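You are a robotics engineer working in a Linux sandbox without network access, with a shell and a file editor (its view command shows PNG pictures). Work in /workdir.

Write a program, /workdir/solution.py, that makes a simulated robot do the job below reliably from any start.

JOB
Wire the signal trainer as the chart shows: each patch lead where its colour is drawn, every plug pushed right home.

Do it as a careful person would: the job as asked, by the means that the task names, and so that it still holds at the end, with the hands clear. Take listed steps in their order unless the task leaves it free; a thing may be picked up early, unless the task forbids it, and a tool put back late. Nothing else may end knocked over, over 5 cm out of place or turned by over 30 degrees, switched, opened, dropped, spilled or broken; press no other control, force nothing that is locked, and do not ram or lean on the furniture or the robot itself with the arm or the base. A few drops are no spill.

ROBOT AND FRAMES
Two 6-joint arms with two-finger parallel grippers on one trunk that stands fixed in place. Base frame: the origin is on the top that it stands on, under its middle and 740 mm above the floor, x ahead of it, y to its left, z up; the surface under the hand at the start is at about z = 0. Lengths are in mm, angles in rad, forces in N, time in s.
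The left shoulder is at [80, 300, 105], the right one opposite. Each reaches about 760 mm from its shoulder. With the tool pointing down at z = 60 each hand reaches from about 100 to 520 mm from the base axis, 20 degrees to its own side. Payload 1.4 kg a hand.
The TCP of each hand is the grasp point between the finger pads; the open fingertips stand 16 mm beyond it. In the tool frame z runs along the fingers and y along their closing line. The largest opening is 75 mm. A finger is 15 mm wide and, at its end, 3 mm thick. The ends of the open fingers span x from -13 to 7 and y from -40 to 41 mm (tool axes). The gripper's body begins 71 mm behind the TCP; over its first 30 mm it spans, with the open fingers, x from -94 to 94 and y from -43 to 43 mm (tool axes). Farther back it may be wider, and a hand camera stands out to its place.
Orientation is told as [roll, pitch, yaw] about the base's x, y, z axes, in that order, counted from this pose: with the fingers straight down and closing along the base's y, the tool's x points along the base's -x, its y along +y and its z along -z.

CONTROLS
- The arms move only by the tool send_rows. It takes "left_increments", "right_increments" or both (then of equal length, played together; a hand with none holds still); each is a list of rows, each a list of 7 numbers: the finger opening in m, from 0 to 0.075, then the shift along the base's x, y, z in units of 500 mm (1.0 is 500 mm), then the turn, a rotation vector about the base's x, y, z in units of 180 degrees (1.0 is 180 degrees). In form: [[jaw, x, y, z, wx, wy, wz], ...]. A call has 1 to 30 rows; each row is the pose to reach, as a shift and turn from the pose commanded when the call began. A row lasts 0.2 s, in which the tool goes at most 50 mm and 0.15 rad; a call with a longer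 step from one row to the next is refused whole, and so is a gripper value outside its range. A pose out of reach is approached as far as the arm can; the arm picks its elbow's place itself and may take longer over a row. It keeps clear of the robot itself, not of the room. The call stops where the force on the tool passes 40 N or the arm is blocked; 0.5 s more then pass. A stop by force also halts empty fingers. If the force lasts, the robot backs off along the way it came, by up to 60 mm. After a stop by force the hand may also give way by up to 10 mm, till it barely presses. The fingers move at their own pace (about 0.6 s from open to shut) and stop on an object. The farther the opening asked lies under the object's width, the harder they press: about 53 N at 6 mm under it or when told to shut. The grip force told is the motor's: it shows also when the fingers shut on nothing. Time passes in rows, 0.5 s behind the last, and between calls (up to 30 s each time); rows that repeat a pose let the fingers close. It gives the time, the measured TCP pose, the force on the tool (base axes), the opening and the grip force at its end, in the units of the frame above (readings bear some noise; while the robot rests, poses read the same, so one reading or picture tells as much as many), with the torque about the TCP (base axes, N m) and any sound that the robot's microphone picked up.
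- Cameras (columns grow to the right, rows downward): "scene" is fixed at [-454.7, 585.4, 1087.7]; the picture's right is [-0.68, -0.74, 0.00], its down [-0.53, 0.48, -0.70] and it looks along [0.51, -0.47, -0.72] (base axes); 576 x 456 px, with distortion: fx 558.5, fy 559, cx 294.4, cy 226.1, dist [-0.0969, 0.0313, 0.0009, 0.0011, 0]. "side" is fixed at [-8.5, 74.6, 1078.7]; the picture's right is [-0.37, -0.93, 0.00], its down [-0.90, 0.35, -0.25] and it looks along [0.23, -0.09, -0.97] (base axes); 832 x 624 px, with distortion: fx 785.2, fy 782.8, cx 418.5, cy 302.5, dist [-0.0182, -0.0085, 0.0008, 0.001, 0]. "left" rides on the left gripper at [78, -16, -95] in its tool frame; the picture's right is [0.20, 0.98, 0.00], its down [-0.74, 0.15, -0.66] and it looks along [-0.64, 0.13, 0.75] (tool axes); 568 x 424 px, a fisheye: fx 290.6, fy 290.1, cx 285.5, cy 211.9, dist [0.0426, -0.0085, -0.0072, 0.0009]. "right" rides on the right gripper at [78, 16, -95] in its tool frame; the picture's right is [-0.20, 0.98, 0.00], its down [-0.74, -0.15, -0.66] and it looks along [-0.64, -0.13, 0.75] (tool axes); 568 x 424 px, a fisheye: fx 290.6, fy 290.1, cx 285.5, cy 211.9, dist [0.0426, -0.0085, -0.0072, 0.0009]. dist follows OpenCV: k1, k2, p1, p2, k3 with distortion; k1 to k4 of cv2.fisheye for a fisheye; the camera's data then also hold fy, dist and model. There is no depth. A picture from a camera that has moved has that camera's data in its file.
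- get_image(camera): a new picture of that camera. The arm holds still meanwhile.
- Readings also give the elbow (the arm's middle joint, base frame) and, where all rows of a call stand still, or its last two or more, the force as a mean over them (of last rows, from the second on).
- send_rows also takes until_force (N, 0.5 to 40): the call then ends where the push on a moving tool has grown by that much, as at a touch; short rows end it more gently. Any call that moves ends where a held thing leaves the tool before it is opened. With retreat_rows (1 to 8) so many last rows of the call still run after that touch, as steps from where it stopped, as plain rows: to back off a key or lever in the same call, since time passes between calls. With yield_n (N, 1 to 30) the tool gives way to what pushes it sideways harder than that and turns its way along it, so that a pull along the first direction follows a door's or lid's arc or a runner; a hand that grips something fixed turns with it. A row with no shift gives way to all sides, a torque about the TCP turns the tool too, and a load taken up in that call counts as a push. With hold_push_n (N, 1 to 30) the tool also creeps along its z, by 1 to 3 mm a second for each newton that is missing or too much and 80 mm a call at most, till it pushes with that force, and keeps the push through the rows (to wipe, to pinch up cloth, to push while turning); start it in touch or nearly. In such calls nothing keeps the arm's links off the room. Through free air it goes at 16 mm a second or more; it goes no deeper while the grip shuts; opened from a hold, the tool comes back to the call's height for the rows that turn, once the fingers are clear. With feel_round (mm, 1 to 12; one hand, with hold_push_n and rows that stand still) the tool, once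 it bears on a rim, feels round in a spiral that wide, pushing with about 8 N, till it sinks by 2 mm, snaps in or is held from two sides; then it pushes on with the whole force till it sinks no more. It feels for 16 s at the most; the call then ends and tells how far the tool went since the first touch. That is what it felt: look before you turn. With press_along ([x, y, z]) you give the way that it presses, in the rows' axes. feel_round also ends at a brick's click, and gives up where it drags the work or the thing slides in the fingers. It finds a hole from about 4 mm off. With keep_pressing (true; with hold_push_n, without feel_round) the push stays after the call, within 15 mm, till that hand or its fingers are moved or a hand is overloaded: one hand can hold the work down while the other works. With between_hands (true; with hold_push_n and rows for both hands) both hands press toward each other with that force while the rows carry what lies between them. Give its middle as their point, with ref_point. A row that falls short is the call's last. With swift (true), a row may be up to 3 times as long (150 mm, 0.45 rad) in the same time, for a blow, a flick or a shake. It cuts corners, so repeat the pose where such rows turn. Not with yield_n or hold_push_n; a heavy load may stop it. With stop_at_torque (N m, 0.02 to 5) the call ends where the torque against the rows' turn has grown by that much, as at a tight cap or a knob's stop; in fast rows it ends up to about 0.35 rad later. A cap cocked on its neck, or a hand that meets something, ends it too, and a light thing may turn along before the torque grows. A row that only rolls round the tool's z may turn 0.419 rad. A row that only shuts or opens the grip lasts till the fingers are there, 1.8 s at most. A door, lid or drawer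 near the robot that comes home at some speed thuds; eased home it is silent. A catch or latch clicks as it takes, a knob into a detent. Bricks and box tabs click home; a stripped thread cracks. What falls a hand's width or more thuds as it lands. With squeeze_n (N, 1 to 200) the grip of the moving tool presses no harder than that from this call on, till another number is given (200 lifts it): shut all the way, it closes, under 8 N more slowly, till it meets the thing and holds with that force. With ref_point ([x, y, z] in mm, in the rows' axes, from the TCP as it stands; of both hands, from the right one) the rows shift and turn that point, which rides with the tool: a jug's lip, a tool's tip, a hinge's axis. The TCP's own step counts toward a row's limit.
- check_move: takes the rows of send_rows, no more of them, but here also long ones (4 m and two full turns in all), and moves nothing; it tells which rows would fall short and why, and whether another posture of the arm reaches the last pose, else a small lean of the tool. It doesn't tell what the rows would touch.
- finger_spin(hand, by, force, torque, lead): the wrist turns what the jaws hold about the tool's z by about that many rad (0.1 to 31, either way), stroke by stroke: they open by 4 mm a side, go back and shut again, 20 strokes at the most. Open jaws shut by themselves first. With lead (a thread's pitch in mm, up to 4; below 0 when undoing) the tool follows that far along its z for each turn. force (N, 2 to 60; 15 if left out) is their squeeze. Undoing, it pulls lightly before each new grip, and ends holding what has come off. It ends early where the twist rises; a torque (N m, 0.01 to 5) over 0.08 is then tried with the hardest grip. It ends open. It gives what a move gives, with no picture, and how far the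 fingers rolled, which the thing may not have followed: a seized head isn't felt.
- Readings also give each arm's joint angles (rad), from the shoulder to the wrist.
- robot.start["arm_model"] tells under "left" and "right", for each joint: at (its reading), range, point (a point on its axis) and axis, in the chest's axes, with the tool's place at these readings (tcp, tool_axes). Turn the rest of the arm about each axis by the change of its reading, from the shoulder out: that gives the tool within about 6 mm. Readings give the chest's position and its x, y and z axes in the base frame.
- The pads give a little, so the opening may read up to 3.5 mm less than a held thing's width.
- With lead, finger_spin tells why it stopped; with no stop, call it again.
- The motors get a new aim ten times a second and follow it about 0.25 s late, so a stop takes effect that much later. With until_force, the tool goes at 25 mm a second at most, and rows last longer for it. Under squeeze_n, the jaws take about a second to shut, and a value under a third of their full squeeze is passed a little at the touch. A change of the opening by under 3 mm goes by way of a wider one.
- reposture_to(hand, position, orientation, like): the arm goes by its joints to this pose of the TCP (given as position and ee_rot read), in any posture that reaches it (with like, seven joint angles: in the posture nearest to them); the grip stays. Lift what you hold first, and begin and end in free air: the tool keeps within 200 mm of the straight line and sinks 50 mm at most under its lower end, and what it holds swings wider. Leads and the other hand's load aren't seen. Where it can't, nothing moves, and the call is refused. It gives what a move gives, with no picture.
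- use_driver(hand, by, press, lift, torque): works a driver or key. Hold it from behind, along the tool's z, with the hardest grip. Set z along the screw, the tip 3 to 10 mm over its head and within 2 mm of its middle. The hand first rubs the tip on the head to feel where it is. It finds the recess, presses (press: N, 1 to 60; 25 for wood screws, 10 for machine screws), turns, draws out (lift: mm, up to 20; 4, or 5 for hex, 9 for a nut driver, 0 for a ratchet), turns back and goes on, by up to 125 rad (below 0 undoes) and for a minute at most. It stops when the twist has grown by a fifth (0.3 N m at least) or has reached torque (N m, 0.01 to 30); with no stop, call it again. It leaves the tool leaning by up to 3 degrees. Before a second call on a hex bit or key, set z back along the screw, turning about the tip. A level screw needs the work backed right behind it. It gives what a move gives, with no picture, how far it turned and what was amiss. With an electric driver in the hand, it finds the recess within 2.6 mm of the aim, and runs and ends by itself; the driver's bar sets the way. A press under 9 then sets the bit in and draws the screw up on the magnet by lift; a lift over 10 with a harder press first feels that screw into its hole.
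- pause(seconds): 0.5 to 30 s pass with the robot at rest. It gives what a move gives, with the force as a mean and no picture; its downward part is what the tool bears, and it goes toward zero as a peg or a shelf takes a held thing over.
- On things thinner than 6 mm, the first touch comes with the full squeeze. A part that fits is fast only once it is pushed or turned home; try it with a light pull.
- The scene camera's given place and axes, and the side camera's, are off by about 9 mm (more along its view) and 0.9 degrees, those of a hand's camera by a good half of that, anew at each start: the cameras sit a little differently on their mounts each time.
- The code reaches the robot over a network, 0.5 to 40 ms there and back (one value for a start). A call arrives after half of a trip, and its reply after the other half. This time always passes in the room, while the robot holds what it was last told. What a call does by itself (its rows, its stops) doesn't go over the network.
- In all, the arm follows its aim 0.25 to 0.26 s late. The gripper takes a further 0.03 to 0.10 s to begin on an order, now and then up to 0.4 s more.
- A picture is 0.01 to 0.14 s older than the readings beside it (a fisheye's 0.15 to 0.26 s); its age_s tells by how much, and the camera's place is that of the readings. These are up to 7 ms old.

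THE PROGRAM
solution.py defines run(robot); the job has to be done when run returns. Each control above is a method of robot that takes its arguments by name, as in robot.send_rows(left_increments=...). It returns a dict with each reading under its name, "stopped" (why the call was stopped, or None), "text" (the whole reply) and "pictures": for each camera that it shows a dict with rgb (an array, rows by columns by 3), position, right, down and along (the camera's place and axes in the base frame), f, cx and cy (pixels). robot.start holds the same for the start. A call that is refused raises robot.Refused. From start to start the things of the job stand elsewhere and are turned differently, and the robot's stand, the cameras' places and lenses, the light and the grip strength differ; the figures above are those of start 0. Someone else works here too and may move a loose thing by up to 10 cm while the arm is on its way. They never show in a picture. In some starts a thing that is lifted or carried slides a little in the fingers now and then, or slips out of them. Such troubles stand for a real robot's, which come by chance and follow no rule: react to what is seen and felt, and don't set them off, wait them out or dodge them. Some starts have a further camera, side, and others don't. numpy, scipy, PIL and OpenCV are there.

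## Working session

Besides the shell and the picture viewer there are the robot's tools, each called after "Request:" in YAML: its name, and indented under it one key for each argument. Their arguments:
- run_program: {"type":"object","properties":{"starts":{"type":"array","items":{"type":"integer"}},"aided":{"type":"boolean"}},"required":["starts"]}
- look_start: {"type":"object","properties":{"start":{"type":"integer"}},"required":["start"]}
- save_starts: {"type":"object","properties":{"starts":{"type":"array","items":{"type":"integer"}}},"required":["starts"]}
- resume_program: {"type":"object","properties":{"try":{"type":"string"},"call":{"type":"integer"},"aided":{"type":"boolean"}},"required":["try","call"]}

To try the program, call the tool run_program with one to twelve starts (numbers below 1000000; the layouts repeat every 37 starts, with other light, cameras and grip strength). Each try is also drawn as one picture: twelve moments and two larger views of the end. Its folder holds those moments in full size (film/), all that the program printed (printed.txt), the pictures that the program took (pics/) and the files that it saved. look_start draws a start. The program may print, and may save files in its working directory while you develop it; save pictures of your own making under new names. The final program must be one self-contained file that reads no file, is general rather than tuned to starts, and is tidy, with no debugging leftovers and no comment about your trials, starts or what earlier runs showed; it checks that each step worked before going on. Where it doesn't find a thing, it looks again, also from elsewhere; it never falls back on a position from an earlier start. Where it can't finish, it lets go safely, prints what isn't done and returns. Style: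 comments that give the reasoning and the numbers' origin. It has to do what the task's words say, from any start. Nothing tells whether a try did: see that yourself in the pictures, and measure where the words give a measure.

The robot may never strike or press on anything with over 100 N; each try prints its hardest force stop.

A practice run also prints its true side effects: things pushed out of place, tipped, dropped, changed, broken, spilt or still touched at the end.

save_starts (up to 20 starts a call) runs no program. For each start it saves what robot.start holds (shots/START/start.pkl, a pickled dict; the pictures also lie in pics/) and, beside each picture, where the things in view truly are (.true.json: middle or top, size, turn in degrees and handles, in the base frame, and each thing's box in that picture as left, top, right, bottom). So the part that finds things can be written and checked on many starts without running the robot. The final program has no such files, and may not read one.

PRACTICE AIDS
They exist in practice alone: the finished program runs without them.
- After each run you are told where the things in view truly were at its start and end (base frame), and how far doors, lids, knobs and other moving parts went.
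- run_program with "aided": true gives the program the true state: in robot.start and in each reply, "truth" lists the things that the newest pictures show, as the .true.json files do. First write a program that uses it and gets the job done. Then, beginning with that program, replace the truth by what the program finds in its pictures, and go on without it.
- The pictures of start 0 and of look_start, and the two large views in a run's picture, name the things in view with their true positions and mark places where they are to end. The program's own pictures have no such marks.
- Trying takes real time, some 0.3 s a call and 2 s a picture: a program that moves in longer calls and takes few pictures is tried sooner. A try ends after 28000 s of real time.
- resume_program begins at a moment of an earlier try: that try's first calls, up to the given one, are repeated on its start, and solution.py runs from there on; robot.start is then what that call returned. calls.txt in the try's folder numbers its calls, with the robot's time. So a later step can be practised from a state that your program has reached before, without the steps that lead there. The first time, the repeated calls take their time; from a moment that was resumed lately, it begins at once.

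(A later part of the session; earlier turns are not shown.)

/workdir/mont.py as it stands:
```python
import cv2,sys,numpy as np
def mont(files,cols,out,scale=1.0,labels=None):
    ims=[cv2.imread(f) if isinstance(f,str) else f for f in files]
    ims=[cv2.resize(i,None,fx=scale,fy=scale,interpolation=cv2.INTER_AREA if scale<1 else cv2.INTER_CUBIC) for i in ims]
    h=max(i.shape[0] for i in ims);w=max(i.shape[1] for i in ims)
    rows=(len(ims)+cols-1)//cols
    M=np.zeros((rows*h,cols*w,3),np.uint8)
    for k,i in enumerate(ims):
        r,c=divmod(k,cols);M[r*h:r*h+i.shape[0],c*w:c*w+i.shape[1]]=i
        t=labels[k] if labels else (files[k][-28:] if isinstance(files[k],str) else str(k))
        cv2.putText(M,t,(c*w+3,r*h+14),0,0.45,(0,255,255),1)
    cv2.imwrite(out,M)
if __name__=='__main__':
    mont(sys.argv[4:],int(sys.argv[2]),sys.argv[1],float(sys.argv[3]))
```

```bash
cd /workdir && cat src/g_setup.py dev.py
```

```text
# ---------------------------------------------------------------- getting to know the place

class Setback(Exception):
    """A step did not work; the job goes on with a new look."""


class Workplace:
    """The arms, what they know of the bench, and their ways through free air."""

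    def __init__(self, robot):
        self.robot = robot
        self.arms = [Arm(robot, hand) for hand in ('left', 'right')]
        self.bench = Bench(self.arms)
        self.workers = []               # arms that reach the trainer
        self.active = None
        self.wiring = None

    def look(self, arm):
        view = arm.look()
        view.sight = open_sight(view)
        DBG.look(self, view)  #DBG
        return view

    def lifted(self, arm, q, height, inward):
        """Motor angles from q straight up to `height`, then `inward` mm toward the arm's base."""
        p, R = arm.place(q)
        top = vec(p[0], p[1], max(p[2], height))
        way = np.vstack([np.linspace(p, top, int((top[2] - p[2]) / 20) + 2),
                         top + inward * heading(bearing(arm.kin.base - p))])
        way = arm.solve(way, R)
        # High up the wrist cannot keep the tool's tilt; it stays at its limit.
        return np.clip(way, arm.kin.range[:, 0] + .03, arm.kin.range[:, 1] - .03)

    def travel(self, arm, goal, lowest=0., hold=1, again=True):
        """Up, across and down to the motor angles `goal`, on the lowest way that is clear."""
        if self.active not in (None, arm):
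            self.park(self.active)
        self.active = arm
        line = np.linspace(arm.pose[0], arm.place(goal)[0], 12)
        if norm(line[-1] - line[0]) > 50 and self.bench.floor(line).any():
            lowest = max(lowest, 135)   # over the arches of the cables
        ways = []
        for inward in (0, 70, 140):
            for height in (lowest, 110, 140, 170, 210):
                up, down = (self.lifted(arm, q, max(height, lowest), inward) for q in (arm.q, goal))
                path = np.vstack([up, np.linspace(up[-1], down[-1], 24), down[::-1], goal])
                room = self.bench.room(arm, path, max(arm.jaw, 12), 0., arm.held)
                spare = (room - np.minimum(12, np.linspace(room[0], room[-1], len(room)) - 3)).min()
                if arm.tether:
                    spare = min(spare, arm.tether.along(path)[2].min() / 3 - 3)
                ways.append((min(spare, 0), -len(ways), np.vstack([up[1:], down[::-1], goal])))
                if spare >= 0:
                    break
            if spare >= 0:
                break
        spare, _, path = max(ways, key=lambda way: way[:2])
        DBG.say('travel', arm.hand, 'way', len(ways), 'spare', round(spare), 'to', arm.place(goal)[0])  #DBG
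        if spare < -10:
            raise Setback('no clear way for the %s arm' % arm.hand)
        stopped = arm.follow(path, hold=hold)
        DBG.strain(self, arm)  #DBG
        if stopped and 'held thing' in stopped and arm.width > 9.5 and again:   # the plug only settled in the grip
            self.travel(arm, goal, lowest, hold, again=False)
        elif stopped or abs(arm.q - goal).max() > .12:
            raise Setback('the %s arm was held up on its way' % arm.hand)

    def park(self, arm):
        """Folds an arm back over its own side of the table."""
        self.active = arm
        for yaw, lean in ((.15, -.45), (.6, -.3), (.15, -.2)):
            with contextlib.suppress(Setback):
                self.travel(arm, np.array([yaw * np.sign(arm.kin.base[1]), lean, 1.85, 1.15, np.pi / 2, 0]), 170)
                break
        self.active = None

    def look_at(self, arm, target, distances=(190, 230), lowest=120., unlike=(), near=None, **options):
        """A picture of the target from a direction unlike that of the given views, in a posture
        near the given one; None if it is out of reach."""
        q, cost = self.bench.viewpoints(arm, target, distances, lowest, **options)
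        p, R = arm.place(q)
        cost += .15 * norm(q - arm.q) if near is None else .6 * norm(q - near)
        for view in unlike:
            cost += 3 * ramp(norm(unit(p + R @ arm.mount.t - target) - unit(view.t - target)), .55, 0)
        for i in np.argsort(cost)[:3]:
            with contextlib.suppress(Setback):
                if cost[i] < np.inf:
                    self.travel(arm, q[i], lowest, hold=2)
                    view = self.look(arm)
                    view.target = target
                    return view
        return None

    # ------------------------------------------------------------ trainer and arms

    def find_trainer(self):
        """Roughly, from the fixed cameras; if the arms hide it, again with the arms folded back."""
        pictures = {k: v for k, v in self.robot.start['pictures'].items() if k in ('scene', 'side')}
        for _ in range(2):
            views = [View(picture) for picture in pictures.values()]
            fits = [search_panel(view, (120, 640, -760, 560), 2., np.arange(-40, 41, 1.5) * DEG) for view in views]
            score, x, y, yaw = max(fits)
            if score > 4.5:             # of 14 sockets; clutter reaches about 3
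                self.bench.t, self.bench.yaw = vec(x, y, 0), yaw
                self.bench.edges = find_edges([view.within(vec(x, y, 0), turn(2, yaw))
                                               for view, (score, x, y, yaw) in zip(views, fits) if score > 4.5])
                return
            self.bench.t = vec(900, 0, 0)
            for arm in self.arms:
                self.park(arm)
            pictures = {k: self.robot.get_image(camera=k)['pictures'][k] for k in pictures}
        raise Setback('the trainer was not found')

    def calibrate(self, sightings):
        """Fits the arms' errors and the trainer's place to the sockets seen in many views."""
        bench, n = self.bench, len(SPREAD)
        arms = [arm for arm in self.arms if any(view.arm is arm for view, _ in sightings)]
        data = []
        for arm in arms:
            views, found = zip(*[s for s in sightings if s[0].arm is arm])
            data.append((np.array([v.q for v in views]), np.array([v.lag for v in views]),
                         np.repeat(np.arange(len(views)), [len(f) for f in found]),
                         SOCKETS[[i for f in found for i in f]], np.array([uv for f in found for uv in f.values()])))

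        def misfits(x):
            for k, (arm, (q, lag, index, sockets, pixels)) in enumerate(zip(arms, data)):
                errors = USUAL + SPREAD * x[3 + n * k:][:n]
                (p, R), (t, M) = arm.place(q, lag, errors), arm.camera(errors)
                points = sockets @ turn(2, x[2]).T + vec(x[0], x[1], 0)
                yield arm.mount.lens(apply(inv(R @ M)[index], points - (p + R @ t)[index])) - pixels
        x = np.concatenate([bench.t[:2], [bench.yaw]] + [(arm.errors - USUAL) / SPREAD for arm in arms])
        # The sockets of one view share its error, so each counts as if it were 2 px uncertain.
        x = least_squares(lambda x: np.r_[np.vstack(list(misfits(x))).ravel() / 2, x[3:]], x,
                          x_scale=np.r_[10, 10, .03, np.ones(len(x) - 3)]).x
        bench.t, bench.yaw = vec(x[0], x[1], 0), x[2]
        for k, arm in enumerate(arms):
            arm.errors = USUAL + SPREAD * x[3 + n * k:][:n]
        return np.concatenate([np.sqrt(np.bincount(d[2], norm(e) ** 2) / np.bincount(d[2]))
                               for d, e in zip(data, misfits(x))])

    def refreshed(self, view):
        """A view placed anew by the latest calibration."""
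        placed = view.arm.view(view.picture, view.q, view.lag)
        placed.sight, placed.width = view.sight, view.width
        return placed

    def tour(self):
        """Looks at the panel from postures as unlike as possible; returns the views."""
        bench, sightings, views = self.bench, [], []
        self.workers = [arm for arm in self.arms if norm(bench.world(CASE.mean(0)) - arm.kin.base) < 560]
        for arm in sorted(self.workers, key=lambda arm: norm(bench.t - arm.kin.base)):
            visited, good, arm.jaw = [], 0, 4.     # shut fingers hide least
            while good < 10 and len(visited) < 18:
                # The first view keeps well away, as the trainer's place may be 40 mm off until then.
                options = [bench.viewpoints(arm, bench.world(vec(x, y, TOP)), (170, 210, 250), 120 if good > 2 else 165)
                           for x in (-70, -20) for y in (-60, 0, 60)]
                q, cost = (np.concatenate(part) for part in zip(*options))
                if visited:
                    cost -= 5 * norm((q[:, None] - visited) * [1.5, 1, 1, 1, 1.3, .6]).min(1) * min(1, .3 + .25 * good)
                if cost.min() == np.inf:
                    break
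                visited.append(q[cost.argmin()])
                try:
                    self.travel(arm, visited[-1], 140, hold=2)
                except Setback:
                    continue
                views.append(self.look(arm))
                found = find_collars(views[-1].within(bench.t, bench.R), 40 if good > 2 else 110)
                DBG.say('tour', arm.hand, len(found))  #DBG
                if len(found) >= 6:
                    good += 1
                    sightings.append((views[-1], found))
                    errors = self.calibrate(sightings)
            if good < 6:
                self.workers.remove(arm)
        if not self.workers:
            raise Setback('the hand cameras did not get to see the panel')
        DBG.say('calibrated', errors, bench.t, bench.yaw / DEG, [a.errors * np.r_[[1e3] * 18, 1, 1, 1, [1e3] * 5] for a in self.workers])  #DBG
        placed = [resect(self.refreshed(view).within(bench.t, bench.R), SOCKETS[list(found)],
                         np.array(list(found.values())), .7, 4., .015) for view, found in sightings]
        for arm in self.workers:
            arm.white = panel_white([view for view in placed if view.arm is arm])
        self.print = Print(placed)
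        return [self.refreshed(view) for view in views]

    def study_chart(self):
        """Looks at the chart from several sides, until two views place it and it is plain to read."""
        bench, views, sights = self.bench, [], []
        for attempt in range(10):
            target = bench.world(vec(190, (0, 60, -60)[attempt % 3], CHART_MIDDLE - 15))
            arm = self.active if self.active in self.workers and attempt < 5 else self.workers[attempt % len(self.workers)]
            view = self.look_at(arm, target, (260, 300, 340), 150, unlike=views, tilts=(-75, -60, -45))
            if view:
                views.append(view)
                pose, contrast = find_chart(bench, view)
                DBG.say('chart', contrast)  #DBG
                if contrast > .38:      # a true fit gives 0.4 to 0.6
                    sights.append((pose, view))
            self.wiring = read_chart(sights) if len(sights) > (attempt < 5) else None
            if self.wiring:
                bench.chart = chart_foot(sights)
                DBG.say('chart', bench.local(bench.chart[0]), (bench.chart[1] - bench.yaw) / DEG, self.wiring)  #DBG
                return
        raise Setback('the chart could not be read')
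import glob,pickle,os,json,time
for _f in sorted(glob.glob('/workdir/src/*.py')): exec(compile(open(_f).read(),_f,'exec'))
np.set_printoptions(precision=1,suppress=True,linewidth=170)
from mont import mont
class Fake:
    def __init__(s,start): s.start=start
def draw_box(im,view,m,A,k=1,o=(0,0),col=(255,0,255)):
    P=lambda p:tuple(np.round(((view.project(m+A@np.array(p,float))-o+.5)*k-.5)*16).astype(int).tolist())
    for a in(-1,1):
        for b in(-1,1):
            for p,q in(((-13,6*a,6*b),(13,6*a,6*b)),((13*a,-6,6*b),(13*a,6,6*b)),((13*a,6*b,-6),(13*a,6*b,6))): cv2.line(im,P(p),P(q),col,1,cv2.LINE_AA,4)
    cv2.circle(im,P((TIP,0,0)),24,col,-1,cv2.LINE_AA,4)
def crop(view,uv,k=3,r=45):
    o=np.round(uv).astype(int)-r; im=cv2.warpAffine(view.rgb,np.array([[1.,0,-o[0]],[0,1,-o[1]]]),(2*r,2*r)); return cv2.resize(im,None,fx=k,fy=k,interpolation=cv2.INTER_CUBIC),o
def crop_box(view,m,A,k=3,r=45):
    im,o=crop(view,view.project(m+A[:,0]*6),k,r); draw_box(im,view,m,A,k,o); return im[...,::-1]
class Counted:
    """counts calls so that checkpoints can be resumed"""
    def __init__(s,robot,n=0): s._r=robot; s.n=n; s.start=robot.start; s.Refused=robot.Refused; s.truth=None; s.t=0
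    def __getattr__(s,k):
        f=getattr(s._r,k)
        def g(**kw):
            s.n+=1; t0=time.time(); r=f(**kw); DBG.spent[int(k=='get_image')]+=time.time()-t0
            if 'truth' in r and r['truth']: s.truth=r['truth']
            s.t=r.get('time',s.t)
            if r.get('stopped'): DBG.say('   STOP',r['stopped'][:80])
            for key in r:
                if 'sound' in key or 'heard' in key or 'reach' in key: DBG.say('   ',key,str(r[key])[:90])
            return r
        return g
def slim(v):
    w=copy.copy(v); w.picture=None; w.hand=v.arm.hand; w.white=v.arm.white; w.cam=v.arm.camera(); w.arm=None; w.sight=None; w.rgb=cv2.imencode('.png',v.rgb)[1]; return w
def unslim(w):
    v=copy.copy(w); v.rgb=cv2.imdecode(w.rgb,1)
    class A: white=w.white; camera=staticmethod(lambda:w.cam)
    v.arm=A; v.sight=open_sight(v); return v
class DBG:
    robot=None; read=[]; gauge={}; spent=np.zeros(2); t0=time.time()
    @staticmethod
    def begin(robot): DBG.robot=Counted(robot); return DBG.robot
    @staticmethod
    def say(*a):
        if DBG.robot: print(f'[{DBG.robot.n}]',*[round(float(x),2) if isinstance(x,(float,np.floating)) else x for x in a],file=open('log.txt','a'),flush=True)
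    @staticmethod
    def record(*a):
        if DBG.robot: pickle.dump((DBG.robot.n,)+a,open('data.pkl','ab'))
    @staticmethod
    def look(W,v):
        v.call=DBG.robot.n; v.truth=DBG.robot.truth; DBG.record('view',slim(v),W.bench.t,W.bench.yaw,W.bench.chart,dict(W.bench.seated))
    @staticmethod
    def check(W,tag):
        if W.robot.t>CAP: DBG.say('== CAP',len(W.bench.seated)); raise Cap()
        r=W.robot; W.robot=None
        for a in W.arms: a.robot=None
        import gzip
        pickle.dump((W,r.n),gzip.open(f'ck_{r.n}.pkl','wb',1)); DBG.say('CHECKPOINT',tag,'t',r.t,'wall',time.time()-DBG.t0,'moves,pics',DBG.spent,'cpu',time.process_time()); W.robot=r
        for a in W.arms: a.robot=r
    @staticmethod
    def load(robot,f):
        import gzip
        W,n=pickle.load(gzip.open(f,'rb')); DBG.robot=W.robot=Counted(robot,n)
        for a in W.arms: a.robot=W.robot
        return W
    @staticmethod
    def plug(colour,near):
        T=[t for t in DBG.robot.truth or [] if t['name']==colour+' banana plug']
        if T: t=min(T,key=lambda t:norm(near-t['centre'])); return np.array(t['centre']),t['tilt'],t['yaw']
    @staticmethod
    def plugs(W,view,colour,found):
        if not DBG.robot or view.t is None: return
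        fresh=getattr(view,'call',-1)==DBG.robot.n
        if fresh: DBG.say('plugs',colour,*[show(W,f) for f in found if f[0]>.35])
        for i,(q,x,sure,*_) in enumerate(found):
            q=[q]
            if fresh and q[0]>.4: cv2.imwrite(f'close_{DBG.robot.n:03d}_{i}.png',crop_box(view,x[:3],plug_axes(x),2,55))
            t=DBG.plug(colour,x[:3]) if fresh and q[0]>.75 else None
            if t and norm(t[0]-x[:3])<30: DBG.gauge[view.arm.hand]=(x[:3]+4.5*plug_axes(x)[:,0]-t[0])*[1,1,0]
    @staticmethod
    def snap(W,arm):
        arm.send([arm.q+arm.lag],touching=True,hold=0) if 0 else None
        v=W.look(arm); DBG.say('snap')
    @staticmethod
    def box(view,pose,tag):
        if DBG.robot: cv2.imwrite(f'{tag}_{DBG.robot.n:03d}.png',crop_box(view,pose[:3],plug_axes(pose),2,55))
    @staticmethod
    def outside(W):
        for k in ('side','scene'):
            if k in W.robot.start['pictures']: W.robot.get_image(camera=k)
        DBG.say('outside')
    shots=0
    @staticmethod
    def strain(W,arm):
        if arm.strain.max()>.022:
            DBG.say('strain',(arm.strain*1e3).round(),'q',arm.q*100,'F',arm.force); DBG.record('strain',{k:v for k,v in arm.reply.items() if k not in('pictures','truth')})
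            if DBG.shots<3 and arm.strain.max()>.035: DBG.shots+=1; DBG.outside(W)
    @staticmethod
    def stuck(W,arm,mouth):
        v=W.look(arm); t=DBG.plug(W.colour,mouth); DBG.say('STUCK',t and (t[0][2],t[1]))
        cv2.imwrite(f'stuck_{DBG.robot.n:03d}.png',crop(v,v.project(mouth+8*UP),2,60)[0][...,::-1])
    @staticmethod
    def grip(W,arm):
        v=W.look(arm); T=true_grip(arm,W.colour,arm.held[3]); F=lambda g:'%s %.0f'%(g[:3],g[3]/DEG)
        DBG.say('taken',F(arm.held),*(['truth',F(T)] if T is not None else [])); DBG.record('taken',W.colour,arm.held,T)
    @staticmethod
    def held(W,arm,view,colour,before,lens,sc):
        g=arm.held; T=true_grip(arm,colour,g[3])
        F=lambda g:'%s %.0f'%(g[:3],g[3]/DEG)
        DBG.say('held',F(before),'->',F(g),'sc %.0f far %.0f@%.0f'%sc,'w',arm.width,*(['truth',F(T)] if T is not None else []))
        DBG.record('held',colour,before,g,T)
        cv2.imwrite(f'held_{DBG.robot.n:03d}.png',crop_box(lens,*held_plug(g),2,55))
    @staticmethod
    def sight(W,view,loc,socket,mouth):
        arm=view.arm; t,M=arm.camera(); R=loc.R@M.T; p=loc.t-R@t; tip=p+R@held_tip(arm.held)
        DBG.say('sight',socket,'tip-hole',tip-SOCKETS[socket],'mouth-kin',mouth-W.bench.world(SOCKETS[socket]))
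    @staticmethod
    def home(W,arm,colour,socket):
        if not DBG.robot.truth: return
        v=W.look(arm); loc=W.print.register(v.within(W.bench.t,W.bench.R))
        if loc is None: DBG.say('home: no print'); return
        t,M=arm.camera(); R=loc.R@M.T; p=loc.t-R@t; u=-UP@R; m=(SOCKETS[socket]+13*UP-p)@R; g=np.r_[m,np.arctan2(u[0],u[2])]
        DBG.say('HOME grip',m,round(g[3]/DEG),'side',round(u[1]/DEG),'tip err',held_tip(arm.held)-m-TIP*u)
        DBG.record('home',colour,g)
        cv2.imwrite(f'home_{DBG.robot.n:03d}.png',crop_box(v.at(t,M),*held_plug(g),2,55))
def true_grip(arm,colour,near=0.):
    p,R=arm.pose; t=DBG.plug(colour,p); G=DBG.gauge.get(arm.hand)
    if t is None or G is None or norm(t[0]+G-p)>50: return None
    s=np.arange(-120,120,.25)*DEG; u=vec(np.sin(s),0,np.cos(s))@R.T; e=abs(np.degrees(np.arccos(-u[:,2]))-t[1])+.02*abs(s-near)/DEG
    i=e.argmin(); m=(t[0]+G-4.5*u[i]-p)@R
    return np.r_[m,s[i]]
def records(run):
    f=open(run+'/data.pkl','rb'); out=[]
    while True:
        try: out.append(pickle.load(f))
        except EOFError: return out
def show(W,f):
    q,x,sure,*_=f; return 'q%.2f%s %s %.0f'%(q,'!'*bool(sure),W.bench.local(x[:3]).round().astype(int),wrap(x[3]-W.bench.yaw)/DEG)+(' d%.0f r%.0f'%tuple(x[4:]/DEG) if abs(x[4:]).max()>.08 else '')
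def load_ck(f):
    import gzip
    W=pickle.load(gzip.open(f,'rb'))[0]
    for a in W.arms: a.tether=None
    return W
Sighting.__new__.__defaults__=(0.,None)
Plan.__new__=staticmethod(lambda c,*a:tuple.__new__(c,a[:7]))

CAP=1500
class Cap(BaseException): pass
_run=run
def run(robot):
    try: _run(robot)
    except Cap: pass
import traceback
_connect=Job.connect
def _safe(self,colour):
    try: _connect(self,colour)
    except Setback: raise
    except Exception:
        DBG.say('BUG',traceback.format_exc()[-700:]); raise Setback('bug')
Job.connect=_safe
```

```bash
cd /workdir && sed -n 1,300p src/h_job.py
```

```text
# ---------------------------------------------------------------- the job

Sighting = collections.namedtuple('Sighting', 'quality pose sure floor clutter')
Plan = collections.namedtuple('Plan', 'cost arm plug grasp tether socket slant')


def upright(grip, slack=0.):
    """Whether a plug is held so that its pin shows and the hand can set it upright over the panel."""
    return 6 * DEG - slack < grip[3] < 36 * DEG + slack


def holding(arm):
    """Whether the fingers hold a plug's body: 12 mm across its sides, 16 across its corners."""
    return 9.5 < arm.width < 16.8


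class Job(Workplace):

    def __init__(self, robot):
        super().__init__(robot)
        self.seen = {}                  # colour: poses in which its loose plugs were last seen
        self.hints = {}                 # colour: where to search first
        self.failures = collections.Counter()

    # ------------------------------------------------------------ finding a plug

    def in_reach_of_lead(self, colour, points):
        """Whether a loose plug can lie at these points, given where the lead's other end is."""
        seated = [SOCKETS[i] for i in self.wiring[colour] if i in self.bench.seated]
        middle, reach = (seated[0], Tether.LENGTH) if seated else (CASE.mean(0), 480)
        return norm(self.bench.local(points) - middle) < reach

    def plugs_in(self, view, colour, earlier=None):
        """The loose plugs of a colour in this view, the plainest first.

        A plug that is not plainly flat is only placed for sure with an earlier view from elsewhere.
        """
        bench, (x, y), starts = self.bench, np.round(view.t[:2]), []
        sights = [(v, colour_layers(v, colour) * np.dstack([v.sight] + [v.sight * 0 + 1] * 3)) for v in (view, earlier) if v]
        for floor in (0., TOP):
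            spots = grid(x - 330, x + 330, y - 330, y + 330, 1., floor + 6)
            filled = smooth(sample(sights[0][1], view.project(spots))[..., 0], 3)
            middles = spots[::3, ::3][(filled[::3, ::3] > .6) & (smooth(filled, 15)[::3, ::3] < .7)]
            middles = middles[(bench.floor(middles) == floor) & self.in_reach_of_lead(colour, middles)]
            middles = middles[bench.shown(view.t, middles)]
            starts += [(start, floor) for start in (plug_candidates(*sights[0], middles) if len(middles) else ())]
        found, clutter = [], Clutter(bench, [v for v, _ in sights])
        for start, floor in starts:
            pose, quality = fit_plug(sights[:1], start, floor, .05)
            sure = quality > .76 and floor == 0
            if not sure:
                pose, quality = max([(pose, quality), fit_plug(sights[:1], pose, floor, .7)], key=lambda fit: fit[1])
            if not sure and earlier and quality > .35:
                # It may hang higher up on the same line of sight.
                ray = view.t - pose[:3]
                both = max((fit_plug(sights, pose + np.r_[lift * ray / ray[2], 0, 0, 0], floor, 1.) for lift in (0, 8, 20)),
                           key=lambda fit: fit[1])
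                if both[1] > max(.5 if floor else .4, .7 * quality):
                    (pose, quality), sure = both, True
            # On the panel, seated plugs, cables and print can pass for a lying plug in any one view.
            if floor == 0 or (bench.shown(view.t, pose[None, :3])[0] and (sure or not earlier)
                              and quality > (.68 if colour == 'white' else .52)):
                found.append(Sighting(quality, pose, sure, floor, clutter))
        found.sort(key=lambda plug: .3 * (plug.floor > 0 and not plug.sure) - plug.quality - .1 * plug.sure)
        found = [plug for i, plug in enumerate(found) if all(norm(plug.pose[:3] - o.pose[:3]) > 11.5 for o in found[:i])]
        DBG.plugs(self, view, colour, found)  #DBG
        # Plugs fit by 0.5 to 0.9; cables, print and shadows stay under 0.45.
        return [plug for plug in found if plug.quality > (.42 if plug.sure else .48)]

    def outlooks(self, spots):
        """Postures all over the bench, as (arm, motor angles, price, how well each spot shows)."""
        bench = self.bench
        targets = bench.world(grid(-250, 71, -300, 301, 80.).reshape(-1, 3))
        for arm in self.workers:
            lens = arm.mount.at(*arm.camera())
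            lens.arm, lens.width = arm, 4.
            sight = cv2.erode(open_sight(lens), np.ones((41, 41)), borderValue=0)
            for target in targets[[norm(spots - target).min() < 70 for target in targets]]:
                q, cost = bench.viewpoints(arm, target, (210, 260), 135, tilts=(-30, -15, 0, 15))
                for i in np.argsort(cost + 2 * bench.random.random(len(q)))[:3]:
                    if cost[i] < np.inf:
                        p, R = arm.place(q[i])
                        eye = p + R @ lens.t
                        shows = sample(sight, lens.project((spots - p) @ R)) * ramp(norm(spots - eye), 380, 260)
                        shows[shows > 0] *= bench.shown(eye, spots[shows > 0])
                        yield arm, q[i], cost[i], shows

    def search(self, colour):
        """Yields the plugs seen in one view after another, each showing the most that has not been seen yet."""
        bench = self.bench
        spots = bench.world(grid(-400, 260, -420, 421, 16.).reshape(-1, 3))
        spots[:, 2] = bench.floor(spots) + 6
        spots = spots[self.in_reach_of_lead(colour, spots) & (bench.clearance(spots) > 3)]
        # Likely places are where the plug was last known to be, and near the trainer.
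        unseen = ((.15 + ramp(norm(spots - self.hints.get(colour, bench.t)), 200, 0))
                  * (1 + 2 * ramp(box_distance(bench.local(spots), *CASE), 120, 0)))
        outlooks = list(self.outlooks(spots))
        for _ in range(min(12, len(outlooks))):
            arm, q, _, shows = outlooks.pop(np.argmax([
                shows @ unseen / (1 + .15 * cost + .1 * norm(q - arm.q) + .3 * (arm is not self.active))
                for arm, q, cost, shows in outlooks]))
            arm.jaw = 4.
            with contextlib.suppress(Setback):
                self.travel(arm, q, 135, hold=2)
                view = self.look(arm)
                unseen *= 1 - .85 * shows
                yield self.plugs_in(view, colour)

    def plan(self, colour, loyalty):
        """The cheapest way to take one of the plugs seen, turn it and bring it over a socket, or None.

        A change of arms is priced at `loyalty`.
        """
        bench, plugs, plans = self.bench, self.seen[colour], []
        # The nearer free socket comes first, so that the lead's other end is not dragged along.
        socket, other = sorted(self.wiring[colour], key=lambda i: (
            i in bench.seated, norm(bench.world(SOCKETS[i]) - plugs[0].pose[:3])))
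        fixed = other in bench.seated
        for arm in self.workers:
            for _, _, slant in bench.insertions(arm, socket, np.arange(10, 31, 5) * DEG)[:1]:
                for plug in [plug for plug in plugs[:2] if plug.floor <= plugs[0].floor]:
                    at = plug.pose[:3]
                    anchor = bench.world(SOCKETS[other]) + 45 * UP if fixed else at - 120 * heading(plug.pose[3])
                    # Of two plugs, the one on the socket's side leaves the other uncovered.
                    covers = max(unit(o.pose[:3] - at) @ unit(bench.world(SOCKETS[socket]) - at) for o in plugs)
                    extra = (1.5 * ramp(covers, 0, .4) + loyalty * (arm is not self.active)
                             + 12 * ramp(plug.quality, .7, .4))
                    grasps = sorted((grasp for opening in OPENINGS for grasp in bench.grasps(arm, plug, opening)),
                                    key=lambda grasp: grasp.cost)
                    for way in (1, -1):
                        for grasp in [grasp for grasp in grasps if grasp.grip[3] * way > 0][:1]:
                            if plans and grasp.cost + extra > min(plan.cost for plan in plans):
                                continue
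                            tether = Tether(arm, arm.solve(grasp.p, grasp.R), way, anchor, fixed)
                            for pivot, _, p, R, _ in bench.pivots(arm, grasp.grip, slant, at, tether)[:1]:
                                insertion = bench.insertions(arm, socket, [slant], tether.after(arm.solve(p, R)))[0][0]
                                plans.append(Plan(extra + grasp.cost + pivot + insertion, arm, plug, grasp, tether, socket, slant))
        DBG.say('plans', *['%s %s %.1f/%.1f' % (p.arm.hand, 'MP'[int(p.grasp.grip[3] > 0)], p.grasp.cost, p.cost) for p in plans])  #DBG
        return min(plans, key=lambda plan: plan.cost, default=None)

    def approach(self, colour):
        """Finds a loose plug and looks at it from close by till its pose is sure.

        Returns the plug and the plan for it, if there is one.
        """
        views, search = [], filter(None, self.search(colour))
        for attempt in range(12):
            if not self.seen.get(colour):
                self.seen[colour], views = next(search, None), []
            if not self.seen[colour]:
                raise Setback('no loose %s plug was found' % colour)
            plan = self.plan(colour, 3. if views else .4)
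            plug = plan.plug if plan else self.seen[colour][0]
            at = plug.pose[:3]
            arm = plan.arm if plan else min(self.workers, key=lambda arm: norm(at - arm.kin.base))
            views = [view for view in views if view.arm is arm and norm(view.target - at) < 60]
            if views and (plug.sure or len(views) > 2):
                self.hints[colour] = at
                return plug, plan
            arm.jaw = OPENINGS[0]
            view = self.look_at(arm, at, (150, 170, 200), plug.floor + 45, unlike=views,
                                near=plan and arm.solve(plan.grasp.p, plan.grasp.R))
            self.seen[colour] = self.plugs_in(view, colour, views[-1] if views else None) if view else []
            views += [view] if view else []
        raise Setback('the %s plug does not stay where it was seen' % colour)

    # ------------------------------------------------------------ taking and turning it

    def hover(self, arm, plug, grasp):
        """Brings the open fingers over a plug and looks once more.

        Returns the grasp, moved with the plug, or None if the plug is not there any more.
        """
        bench, (_, p, R, _, arm.jaw) = self.bench, grasp
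        # The way down passes the trainer's edge, so it keeps aside if that is near.
        aside = np.vstack([0 * UP, 7 * heading(np.arange(8) * np.pi / 4)])
        room = bench.room(arm, arm.solve(p + aside[:, None] + np.array([[30], [50]]) * UP, R), arm.jaw, plug.floor)
        self.travel(arm, arm.solve(p + 30 * UP + aside[np.argmax(np.minimum(room.min(1), 9) - norm(aside) / 20)], R), hold=2)
        view = self.look(arm)
        layers = colour_layers(view, self.colour)

        def fit(x, blur):
            poses = plug.pose + x @ np.eye(6)[[0, 1, 3]]
            return plug_fit(view, layers, poses[:, :3], plug_axes(poses), blur,
                            lambda points: sample(view.sight, view.project(points)))

        def score(x, blur):
            support, length = fit(x, blur)
            return support - .2 * length - ((x / [3, 3, .15]) ** 2).sum(1)
        x = optimise(score, np.zeros(3), [3, 3, .15])
        quality = np.divide(*np.add(fit(x[None], 1.5), [[0], [10]]))[0]
        DBG.say('over it', x * [1, 1, 1 / DEG], 'q %.2f of %.2f' % (quality, plug.quality))  #DBG
        DBG.box(view, plug.pose + x @ np.eye(6)[[0, 1, 3]], 'over')  #DBG
        if quality < .5 * plug.quality or norm(x[:2]) > 8 or abs(x[2]) > 20 * DEG:
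            return None
        at, swing = plug.pose[:3], turn(2, x[2])
        moved = grasp._replace(p=at + vec(x[0], x[1], 0) + swing @ (p - at), R=swing @ R)
        q = arm.solve(moved.p, moved.R)
        return moved if arm.kin.margin(q) > .02 and bench.room(arm, q, arm.jaw, plug.floor) > -2 else grasp

    def lower(self, arm, plug, grasp):
        """Lowers the open fingers about a plug, till their tips are on the floor if it lies there."""
        _, p, R, _, opening = grasp
        touch = p + (tip_drop(R, opening) - tip_drop(R, 12)) * UP
        arm.follow(np.vstack([arm.straight(touch + 17 * UP, R), arm.solve(touch + 7 * UP, R)]), step=7)
        DBG.say('down', arm.pose[0] - touch, arm.force)  #DBG
        if (arm.pose[0] - touch)[2] < 17:
            arm.glide(touch - 8 * UP * (p[2] - tip_drop(R, 12) < plug.floor + 4), R, step=7)
            DBG.say('down', arm.pose[0] - touch, arm.force)  #DBG
        if (arm.pose[0] - touch)[2] > 5.5:
            raise Setback('the fingers came down on something')

    def relocate(self, colour, plug):
        """Takes a hemmed-in plug as it can be had and lays it down in the open."""
        bench, at, options = self.bench, plug.pose[:3], []
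        seated = [i for i in self.wiring[colour] if i in bench.seated]
        anchor = bench.world(SOCKETS[seated[0]]) if seated else at - 120 * heading(plug.pose[3])
        for arm in self.workers:
            grasp = bench.any_grasp(arm, plug)
            for price, *way in bench.clearings(arm, plug, grasp, anchor)[:1] if grasp.cost < np.inf else ():
                options.append((2 * grasp.cost + price + 2 * (arm is not self.active), arm, grasp, *way))
        if not options:
            raise Setback('the %s plug lies where the hands cannot get at it' % colour)
        price, arm, grasp, p, R, laid = min(options, key=lambda option: option[0])
        DBG.say('== MOVE', colour, arm.hand, 'cost', grasp.cost, price, 'at', bench.local(at), 'to', bench.local(laid.pose[:3]), 'open', grasp.opening, 'along', (grasp.p + grasp.R @ PAD - at) @ plug_axes(plug.pose)[:, 0])  #DBG
        self.seen[colour] = [plug._replace(sure=False)]
        grasp = self.hover(arm, plug, grasp) or self.failures[colour] % 2 and grasp
        if not grasp:
            return
        self.lower(arm, plug, grasp)
        arm.play([arm.q], touching=True, hold=0)
        arm.grip(0., squeeze_n=25)
        arm.glide(grasp.p + 20 * UP, grasp.R, step=10)
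        DBG.say('got', arm.width, arm.squeeze)  #DBG
        if arm.width < 1.5:
            raise Setback('the fingers missed the plug')
        self.travel(arm, arm.solve(p + 18 * UP, R), 45)
        arm.glide(p + 2 * UP, R, step=7)
        self.let_go(arm)
        self.seen[colour] = [laid]

    def take(self, arm, plug, grasp):
        """Grips a lying plug so lightly that it can still be turned between the pads."""
        self.seen[self.colour] = [other._replace(sure=False) for other in self.seen[self.colour] if other is not plug]
        self.lower(arm, plug, grasp)
        # At 14.5 mm the plug cannot stand on its edge. The shoulder then takes the load off the tips.
        arm.grip(14.5, squeeze_n=200)
        ease, eased = np.array([0, -.5, 0, 0, 0, 0]) * PLAY, 0
        arm.send([arm.q + ease], touching=True)
        for _ in range(8):
            arm.grip(0., squeeze_n=4)
            DBG.say('gripped', arm.pose[0] - grasp.p, arm.width, arm.squeeze)  #DBG
            if arm.squeeze > 9 and arm.width > 9:   # a grip can be made harder but not lighter
                arm.grip(14.8, squeeze_n=200)
            elif arm.width > 12.5 and eased < 3:    # the fingertips still rub on the table
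                arm.send([arm.q + arm.lag + ease], touching=True)
                eased += 1
            else:
                break
        arm.held, self.taken = grasp.grip, grasp
        arm.glide(grasp.p + 30 * UP, grasp.R, hold=2)
        if arm.squeeze > 10 or not holding(arm):
            raise Setback('the plug was not gripped by its body')
        DBG.grip(self, arm)  #DBG

    def pivot(self, arm, goal):
        """Pushes the pin against a wall of the trainer while the hand swings over it.

        Returns whether the hand went as it should with the pin on the wall.
        """
        for _, push, p, R, grips in self.bench.pivots(arm, arm.held, goal, arm.pose[0], arm.tether)[:1]:
            before = p[0] - 12 * push
            self.travel(arm, arm.solve(before, R[0]), 75)
            if abs(arm.pose[0][2] - before[2]) > 2.5:
                arm.glide(before, R[0], step=5)
            q, tips, lag, leads = arm.solve(p, R), held_tip(grips), arm.lag, []
            for change in np.diff(q, axis=0, prepend=[arm.q]):
                lag = np.where(abs(change) > .003, PLAY * np.sign(change), lag)
                leads.append(lag)
            # The plug turns at 1 to 7 N. The push starts low and grows by what the hand is left
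            # behind, at 4 mm a newton in the soft wrist.
            force = 1.
            for stage in [(0, 1, 2), (3, 4), (5, 6), (7,)] + [(8,)] * 7:
                arm.play([arm.pushing(p[i], R[i], force * push, tips[i]) + leads[i] for i in stage], step=6, touching=True)
                i = stage[-1]
                short = p[i] + R[i] @ PAD - arm.pose[0] - arm.pose[1] @ PAD
                DBG.say('pivot', i, force, 'short', short @ push, short[2], arm.width, arm.squeeze)  #DBG
                if arm.reply['stopped'] or i == 8 and short @ push < 2 or force > 9:
                    break
                force = max(force + min(2., .2 * short @ push), 0.)
            arm.held = turned(arm.held, [goal + np.sign(arm.held[3] - goal) * np.clip(short @ push, -6, 15) / 40])[0]
            self.stand_back(arm, push)
            DBG.say('pivoted at', self.bench.local(p[-1]), 'wound, spare', np.array(arm.tether.along(arm.q[None]))[1:, 0] / [DEG, 1])  #DBG
            return abs(short @ push) < 5
        raise Setback('no wall is in reach to turn the plug against')

    def stand_back(self, arm, push):
        """Leaves the wall and, if there is room, tips the hand till the plug shows against the table."""
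```

```bash
cd /workdir && sed -n 300,600p src/h_job.py
```

```text
        """Leaves the wall and, if there is room, tips the hand till the plug shows against the table."""
        p, R = arm.pose
        back, tilt = combos([20., 45.], np.array([0, 15, 30]) * DEG)
        p, R = p - back[:, None] * push + 12 * UP, R @ turn(1, tilt)
        behind = p + 110 * unit(apply(R, held_tip(arm.held) - arm.mount.t))
        cost = (self.bench.cost(arm, arm.solve(p, R)[:, None], 12, tether=arm.tether) + tilt + back / 100
                + 2 * ramp(self.bench.clearance(behind), 20, -10))
        best = cost.argmin()
        arm.play([arm.q, *arm.straight(p[best], R[best])], step=15, hold=2)

    def inspect(self, arm, doubt, distance_doubt=2., trust=10.):
        """Looks at the held plug and corrects its grip, which may be `doubt` off.

        One picture tells little about the tip's distance from the camera, so this has its own
        doubt. A quite different slant has to fit better by `trust` mm of outline. Returns the view,
        and whether the plug showed plainly.
        """
        if not holding(arm):
            raise Setback('the plug slipped from the fingers')
        view, before = self.look(arm), arm.held
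        lens, layers = view.at(*arm.camera()), colour_layers(view, self.colour)

        def fit(guess, doubt, distance_doubt):
            def score(x, blur):
                support, length = plug_fit(lens, layers, *held_plug(x), blur, lambda at: past_fingers(lens.t, at, 12))
                farther = norm(held_tip(x) - lens.t) - norm(held_tip(guess) - lens.t)
                return (support - .2 * length - 2 * (((x - guess) / doubt) ** 2).sum(-1)
                        - 2 * (farther / distance_doubt) ** 2)
            grip = optimise(score, guess, 1.3 * doubt, size=300)
            return score(grip[None], 1.5)[0], grip
        near = fit(before, doubt, distance_doubt)
        far = max((fit(guess, np.array([3.5, .7, 3.5, 8 * DEG]), 4.) for guess in turned(before, np.arange(-60, 101, 20) * DEG)),
                  key=lambda fit: fit[0])
        score, grip = far if far[0] > max(near[0] + trust, 10) else near
        arm.held = grip if score > 5 else before
        DBG.held(self, arm, view, self.colour, before, lens, (near[0], far[0], far[1][3] / DEG))  #DBG
        return view, score > 15

    # ------------------------------------------------------------ plugging it in

    def sight_socket(self, view, socket):
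        """Where the socket's mouth lies in the arm's own coordinates, and which way is truly up."""
        placed = self.print.register(view.within(self.bench.t, self.bench.R))
        if placed is None:              # cables hide the print; the calibration alone is good to 2 mm
            DBG.say('no print')  #DBG
            return self.bench.world(SOCKETS[socket]), UP
        mouth = view.t + view.R @ placed.R.T @ (SOCKETS[socket] - placed.t)
        DBG.sight(self, view, placed, socket, mouth)  #DBG
        return mouth, view.R @ placed.R.T @ UP

    def depth(self, arm, mouth):
        """How far the pin's tip is under the socket's mouth."""
        p, R = arm.pose
        return (mouth - p - R @ held_tip(arm.held))[2]

    def press(self, arm, mouth, forces):
        """Pushes the plug straight down where it stands, with one force after another till it snaps."""
        (p, R), tip = arm.pose, held_tip(arm.held)
        goal = p - UP * np.clip(PIN - self.depth(arm, mouth), 0, 12)
        for force in forces:
            snapped = 'snap' in arm.sounds
            arm.play([arm.pushing(goal, R, -force * UP, tip)], step=4, touching=True)
            DBG.say('press', force, arm.pose[0] + arm.pose[1] @ tip - mouth, arm.force, arm.sounds)  #DBG
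            if snapped:
                break
        return self.depth(arm, mouth)

    def peck(self, arm, aim, R):
        """Lowers the tip onto a point; returns how far below it the tip has come to rest."""
        tip = held_tip(arm.held)
        arm.glide(aim + 9 * UP - R @ tip, R, step=5)
        change = arm.align(tip, aim)
        start = arm.q + arm.lag - PLAY * [0, 0, 0, 1, 1, 0]
        end = start.copy()
        end[1] = arm.q[1] + change[1] + PLAY[1] + .016 / abs(arm.kin.jacobian(arm.q, tip)[2, 1])
        arm.send(np.linspace(start, end, 9), touching=True)
        p, R = arm.pose
        DBG.say('peck', norm(change[3:5]) * 190, p + R @ tip - aim, arm.force)  #DBG
        return (aim - p - R @ tip)[2]

    def caught(self, arm):
        """Whether the pin is in a hole: then the hand cannot be swayed, though it does not press."""
        (p, R), tip, places = arm.pose, held_tip(arm.held), []
        for force in (2.5, -2.5, 0):
            arm.play([arm.pushing(p, R, force * unit(R[:, 1] * [1, 1, 0]), tip)], touching=True)
            places.append(arm.pose[0] + arm.pose[1] @ tip)
        DBG.say('sway', norm(places[0] - places[1]))  #DBG
        return norm(places[0] - places[1]) < 7

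    def push_home(self, arm, mouth):
        """Pushes until the plug snaps home. If it jams, it is gripped anew, as the socket has it.

        If it still resists, a cable is under its shoulder, and more force would only hide that.
        """
        for attempt in range(2):
            self.press(arm, mouth, range(8, 21, 2))
            arm.play([arm.q], touching=True)
            if 'snap' in arm.sounds:
                return True
            DBG.stuck(self, arm, mouth)  #DBG
            if attempt or not self.caught(arm):
                return False
            arm.grip(17.)
            arm.grip(0.)

    def withdraw(self, arm, mouth):
        """Pulls the pin out of the socket, if it is in."""
        (p, R), tip = arm.pose, held_tip(arm.held)
        goal = p + UP * (max(self.depth(arm, mouth), 0) + 6)
        for force in (0, 4, 8, 12, 17, 23, 30):
            arm.play([arm.pushing(goal, R, force * UP, tip)], step=6, touching=True)
            DBG.say('pull', force, self.depth(arm, mouth), arm.force)  #DBG
            if self.depth(arm, mouth) < -2:
                return

    def rub(self, arm, mouth, R, radii, step):
        """Leads the pin's tip round the socket on the panel, through radii a twelfth of a turn apart.

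        The way is drawn in where something stands in it. Ends, with True, where the tip drops in.
        """
        bench, tip = self.bench, R @ held_tip(arm.held)
        out = heading(bench.random.uniform(0, 2 * np.pi) + np.arange(len(radii)) * np.pi / 6) * radii[:, None]
        spots = mouth + np.linspace(1, .4, 5)[:, None, None] * out
        free = ((bench.room(arm, arm.solve(spots - tip, R), 12, TOP, arm.held) > -2)
                & (box_distance(bench.local(spots) * [1, 1, .5], *CASE) < -5))
        free[-1] = True
        spots = spots[free.argmax(0), np.arange(len(radii))]
        arm.glide(spots[0] + 7 * UP - tip, R, step=6)
        # Aimed 5 mm under the surface, the tip bears on it with 2 to 4 N.
        for part in np.array_split(spots, len(spots) // step):
            arm.follow(arm.solve(part - 5 * UP - tip, R), step=step, touching=True)
            DBG.say('rub', arm.pose[0] + arm.pose[1] @ held_tip(arm.held) - mouth, 'aim', part[-1] - mouth)  #DBG
            if self.depth(arm, mouth) > 3 and self.caught(arm):
                return True
        return False

    def insert(self, arm, socket):
        """Finds the socket with the pin's tip and pushes the plug home."""
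        bench, distance_doubt, misses, sweeps = self.bench, 2., 0, 0
        for _, side, _ in bench.insertions(arm, socket, arm.held[3:], arm.tether)[:1]:
            R = tool_axes(side, -arm.held[3])
            p = bench.world(SOCKETS[socket]) + 20 * UP - R @ held_tip(arm.held)
            self.travel(arm, arm.solve(p, R), 140, hold=2)
            DBG.say('hover', bench.local(arm.pose[0]) - bench.local(p), 'side', (side - bench.yaw) / DEG, 'wound, spare', np.array(arm.tether.along(arm.q[None]))[1:, 0] / [DEG, 1])  #DBG
            if norm(arm.pose[0] - p) > 16:
                raise Setback('the cable holds the hand back')
            while misses < 7 and sweeps < 6:
                view, _ = self.inspect(arm, np.array([2, .6, 2, 4 * DEG]), distance_doubt, 15.)
                if not upright(arm.held, 6 * DEG):
                    raise Setback('the plug turned in the fingers')
                mouth, up = self.sight_socket(view, socket)
                R = exp_rot(np.cross(UP, up)) @ tool_axes(side, -arm.held[3])
                arm.sounds = ''
                depth = self.peck(arm, mouth, R)
                found = depth > 6.5 or depth > 1.5 and self.press(arm, mouth, [8]) > depth + 3
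                if not found:
                    # The tip stood on the panel, and that tells how far from the camera it is.
                    ray = unit(held_tip(arm.held) - arm.camera()[0])
                    arm.held = arm.held + np.r_[ray * np.clip((depth - .5) / (R @ ray)[2], -6, 6), 0]
                    distance_doubt, misses = .2, misses + 1
                    found = misses in (2, 4, 6) and self.rub(arm, mouth, R, np.linspace(3, 11, 30), 3)
                if found and self.push_home(arm, mouth):
                    return
                self.withdraw(arm, mouth)
                if found or misses in (3, 5):
                    DBG.say('== SWEEP', socket, sweeps)  #DBG
                    self.rub(arm, mouth, R, np.minimum(7 + 3 * np.arange(20), 22 + 6 * (sweeps % 3)), 8)
                    distance_doubt, sweeps = 2., sweeps + 1
                    self.withdraw(arm, mouth)
                arm.glide(mouth + 20 * UP - R @ held_tip(arm.held), R, hold=2)
        raise Setback('the plug did not go into socket %s' % LABELS[socket])

    def let_go(self, arm):
        arm.held = arm.tether = None
        arm.grip(24., squeeze_n=200)
        arm.glide(arm.pose[0] + 45 * UP, step=12)

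    def connect(self, colour):
        """Puts one loose plug of a lead into one of its sockets."""
        self.colour, failures = colour, self.failures[colour]
        self.bench.restless = min(failures, 2) * 1.5
        moves = doubts = 0
        while True:
            plug, plan = self.approach(colour)
            if plan and plan.grasp.cost < (7, 10, 15, 99)[moves]:
                DBG.say('== PLAN', colour, plan.socket, plan.arm.hand, 'cost', plan.grasp.cost, plan.cost, 'slant', plan.grasp.grip[3] / DEG, 'at', self.bench.local(plug.pose[:3]), 'open', plan.grasp.opening, 'roll', plan.grasp.R[2, 1] / DEG)  #DBG
                # If a plug does not show well from right above twice over, the fingers will tell.
                grasp = self.hover(plan.arm, plug, plan.grasp) or doubts and plan.grasp
                if grasp:
                    break
                doubts += 1
            elif moves < 3:
                self.relocate(colour, plug)
                moves += 1
            else:
                raise Setback('the %s plug lies where the hands cannot take it' % colour)
        arm = plan.arm
        self.take(arm, plug, grasp)
        arm.tether = plan.tether
        for _ in range(3):
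            smooth_swing = self.pivot(arm, plan.slant)
            plain = self.inspect(arm, np.array([3, .7, 3, 7 * DEG]), trust=10. * smooth_swing)[1]
            if upright(arm.held) and (plain or smooth_swing):
                break
        else:
            raise Setback('the plug did not turn upright')
        arm.grip(0., squeeze_n=200)
        self.insert(arm, plan.socket)
        DBG.home(self, arm, colour, plan.socket)  #DBG
        self.bench.seated[plan.socket] = colour
        self.failures[colour] = 0
        self.let_go(arm)

    def recover(self):
        """After a setback: takes a held plug back to where it lay, which unwinds its cable; lets go."""
        arm = self.active
        if arm is None:
            return
        arm.play([arm.q], touching=True, hold=0)
        if arm.held is not None and holding(arm):
            p, R = self.taken.p, self.taken.R
            with contextlib.suppress(Setback):
                self.travel(arm, arm.solve(p + UP * max(8, 8 - (p + R @ held_tip(arm.held))[2]), R))
        if arm.held is not None:
            self.hints[self.colour] = arm.pose[0] * [1, 1, 0]
        self.let_go(arm)

    def wire(self, views):
        for colour in self.wiring:
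            for view in views:
                self.seen[colour] = [plug for plug in self.plugs_in(view, colour) if plug.floor == 0]
                if self.seen[colour]:
                    break
        self.connect_all()

    def connect_all(self):
        # Leads between the middle sockets go first, before other cables lie across these. The black
        # and the white one are the hardest to see on the panel and go last.
        order = sorted(self.wiring, key=lambda colour: (
            ['black', 'white'].index(colour) if colour in ('black', 'white') else -1,
            abs(SOCKETS[list(self.wiring[colour]), 1]).sum()))
        for patience in (4, 8):
            for colour in order:
                while any(i not in self.bench.seated for i in self.wiring[colour]) and self.failures[colour] < patience:
                    DBG.check(self, colour)  #DBG
                    try:
                        self.connect(colour)
                    except Setback as setback:
                        DBG.say('SETBACK', setback)  #DBG
                        DBG.outside(self)  #DBG
                        self.failures[colour] += 1
                        self.recover()
        DBG.say('== DONE', len(self.bench.seated), 't', DBG.robot.t)  #DBG
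        self.survey()
        self.park(self.active)

    def survey(self):
        views = []
        for y in (80, 0, -80, 60, -60, 0):
            target = self.bench.world(vec(-33, y, TOP))
            arm = min(self.workers, key=lambda arm: norm(target - arm.kin.base) + 80 * (arm is not self.active))
            arm.jaw = 4.
            view = self.look_at(arm, target, (190, 230), 135, unlike=views)
            views += [view] if view else []


def run(robot):
    robot = DBG.begin(robot)  #DBG
    job = Job(robot)
    job.find_trainer()
    views = job.tour()
    job.study_chart()
    job.wire(views)
```

```bash
cd /workdir && for s in 0 1 3 5 7 9 10 13 16 19 21 24; do grep CHECKPOINT runs/036_start$s/log.txt | tail -1; done; cat t28.py; cat hm.py; cat pz.py
```

```text
[705] CHECKPOINT white t 1296.5 wall 2671.49 moves,pics [2282.3  269.3] cpu 108.05
[749] CHECKPOINT blue t 1475.3 wall 3024.53 moves,pics [2620.8  254.6] cpu 130.41
[572] CHECKPOINT white t 964.1 wall 2438.29 moves,pics [2185.   178.3] cpu 56.27
[675] CHECKPOINT blue t 1276.2 wall 3201.76 moves,pics [2887.8  220.3] cpu 76.01
[573] CHECKPOINT white t 1024.6 wall 2741.93 moves,pics [2475.6  177.8] cpu 60.75
[805] CHECKPOINT black t 1463.8 wall 3439.95 moves,pics [3124.4  205.5] cpu 85.08
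[758] CHECKPOINT white t 1434.7 wall 3201.13 moves,pics [2875.  219.] cpu 90.64
[719] CHECKPOINT white t 1273.9 wall 2984.84 moves,pics [2623.9  230.8] cpu 97.58
[693] CHECKPOINT white t 1270.7 wall 3006.05 moves,pics [2626.9  269.1] cpu 92.81
[834] CHECKPOINT black t 1442.3 wall 3428.45 moves,pics [3082.4  226.3] cpu 90.35
[639] CHECKPOINT white t 1381.6 wall 2985.87 moves,pics [2551.5  245. ] cpu 164.1
[776] CHECKPOINT red t 1432.1 wall 3531.18 moves,pics [3243.3  188.9] cpu 74.15
import sys,glob,re,collections
# press sequences
H=collections.Counter()
for d in sorted(glob.glob(f'runs/{sys.argv[1]}_start*'),key=lambda d:int(d.split('start')[1])):
    o=[];k=0;done=False
    for l in open(d+'/log.txt'):
        m=re.match(r'\[(\d+)\] *(.*)',l)
        if not m: continue
        n,t=m.groups(); w=t.split()
        if w[0]=='peck': k=0; done=False
        if w[0]=='press' and 'snap' in t and not done: o.append(f'{w[1]}'+"'"*k); done=True; H[(k,int(w[1]))]+=1
        if w[0]=='STUCK': k+=1; o.append('S%s:%s'%(n,re.sub(r'np.float64|[() ]|\.0','',t[6:])))
    print(d.split('start')[1]+':',' '.join(o))
print(sorted(H.items()))
from dev import *
import sys
# usage: hm.py run cols start:call ...  the last held_/stuck_/over_/close_ crop at or before a call (prefix with letter h,s,o,c,m)
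ims=[];L=[]
for a in sys.argv[3:]:
    k={'h':'held','s':'stuck','o':'over','m':'home','c':'close'}[a[0]]; s,n=a[1:].split(':')
    F={int(f.split(k+'_')[-1][:-4].split('_')[0]):f for f in sorted(glob.glob(f'runs/{sys.argv[1]}_start{s}/{k}_*.png'),reverse=True)}
    n=max(j for j in F if j<=int(n)); ims.append(cv2.resize(cv2.imread(F[n]),(220,220))); L.append(f'{a[0]}{s}:{n}')
mont(ims,int(sys.argv[2]),'v/a.png',1,labels=L)
from dev import *
import sys
# usage: pz.py run cols start:call:socket ...  zoom about a socket
run,cols=sys.argv[1],int(sys.argv[2]); ims=[];L=[];C={}
for a in sys.argv[3:]:
    s,n,k=a.split(':'); n=int(n)
    if s not in C: C[s]={r[0]:r for r in records(f'runs/{run}_start{s}') if r[1]=='view'}
    n=max(j for j in C[s] if j<=n); r=C[s][n]; v=unslim(r[2]).within(r[3],turn(2,r[4]))
    ims.append(crop(v,v.project(SOCKETS[int(k)]+8*UP),2,60)[0][...,::-1].copy()); L.append(f'{s}:{n}')
mont(ims,cols,'v/a.png',1,labels=L)
```

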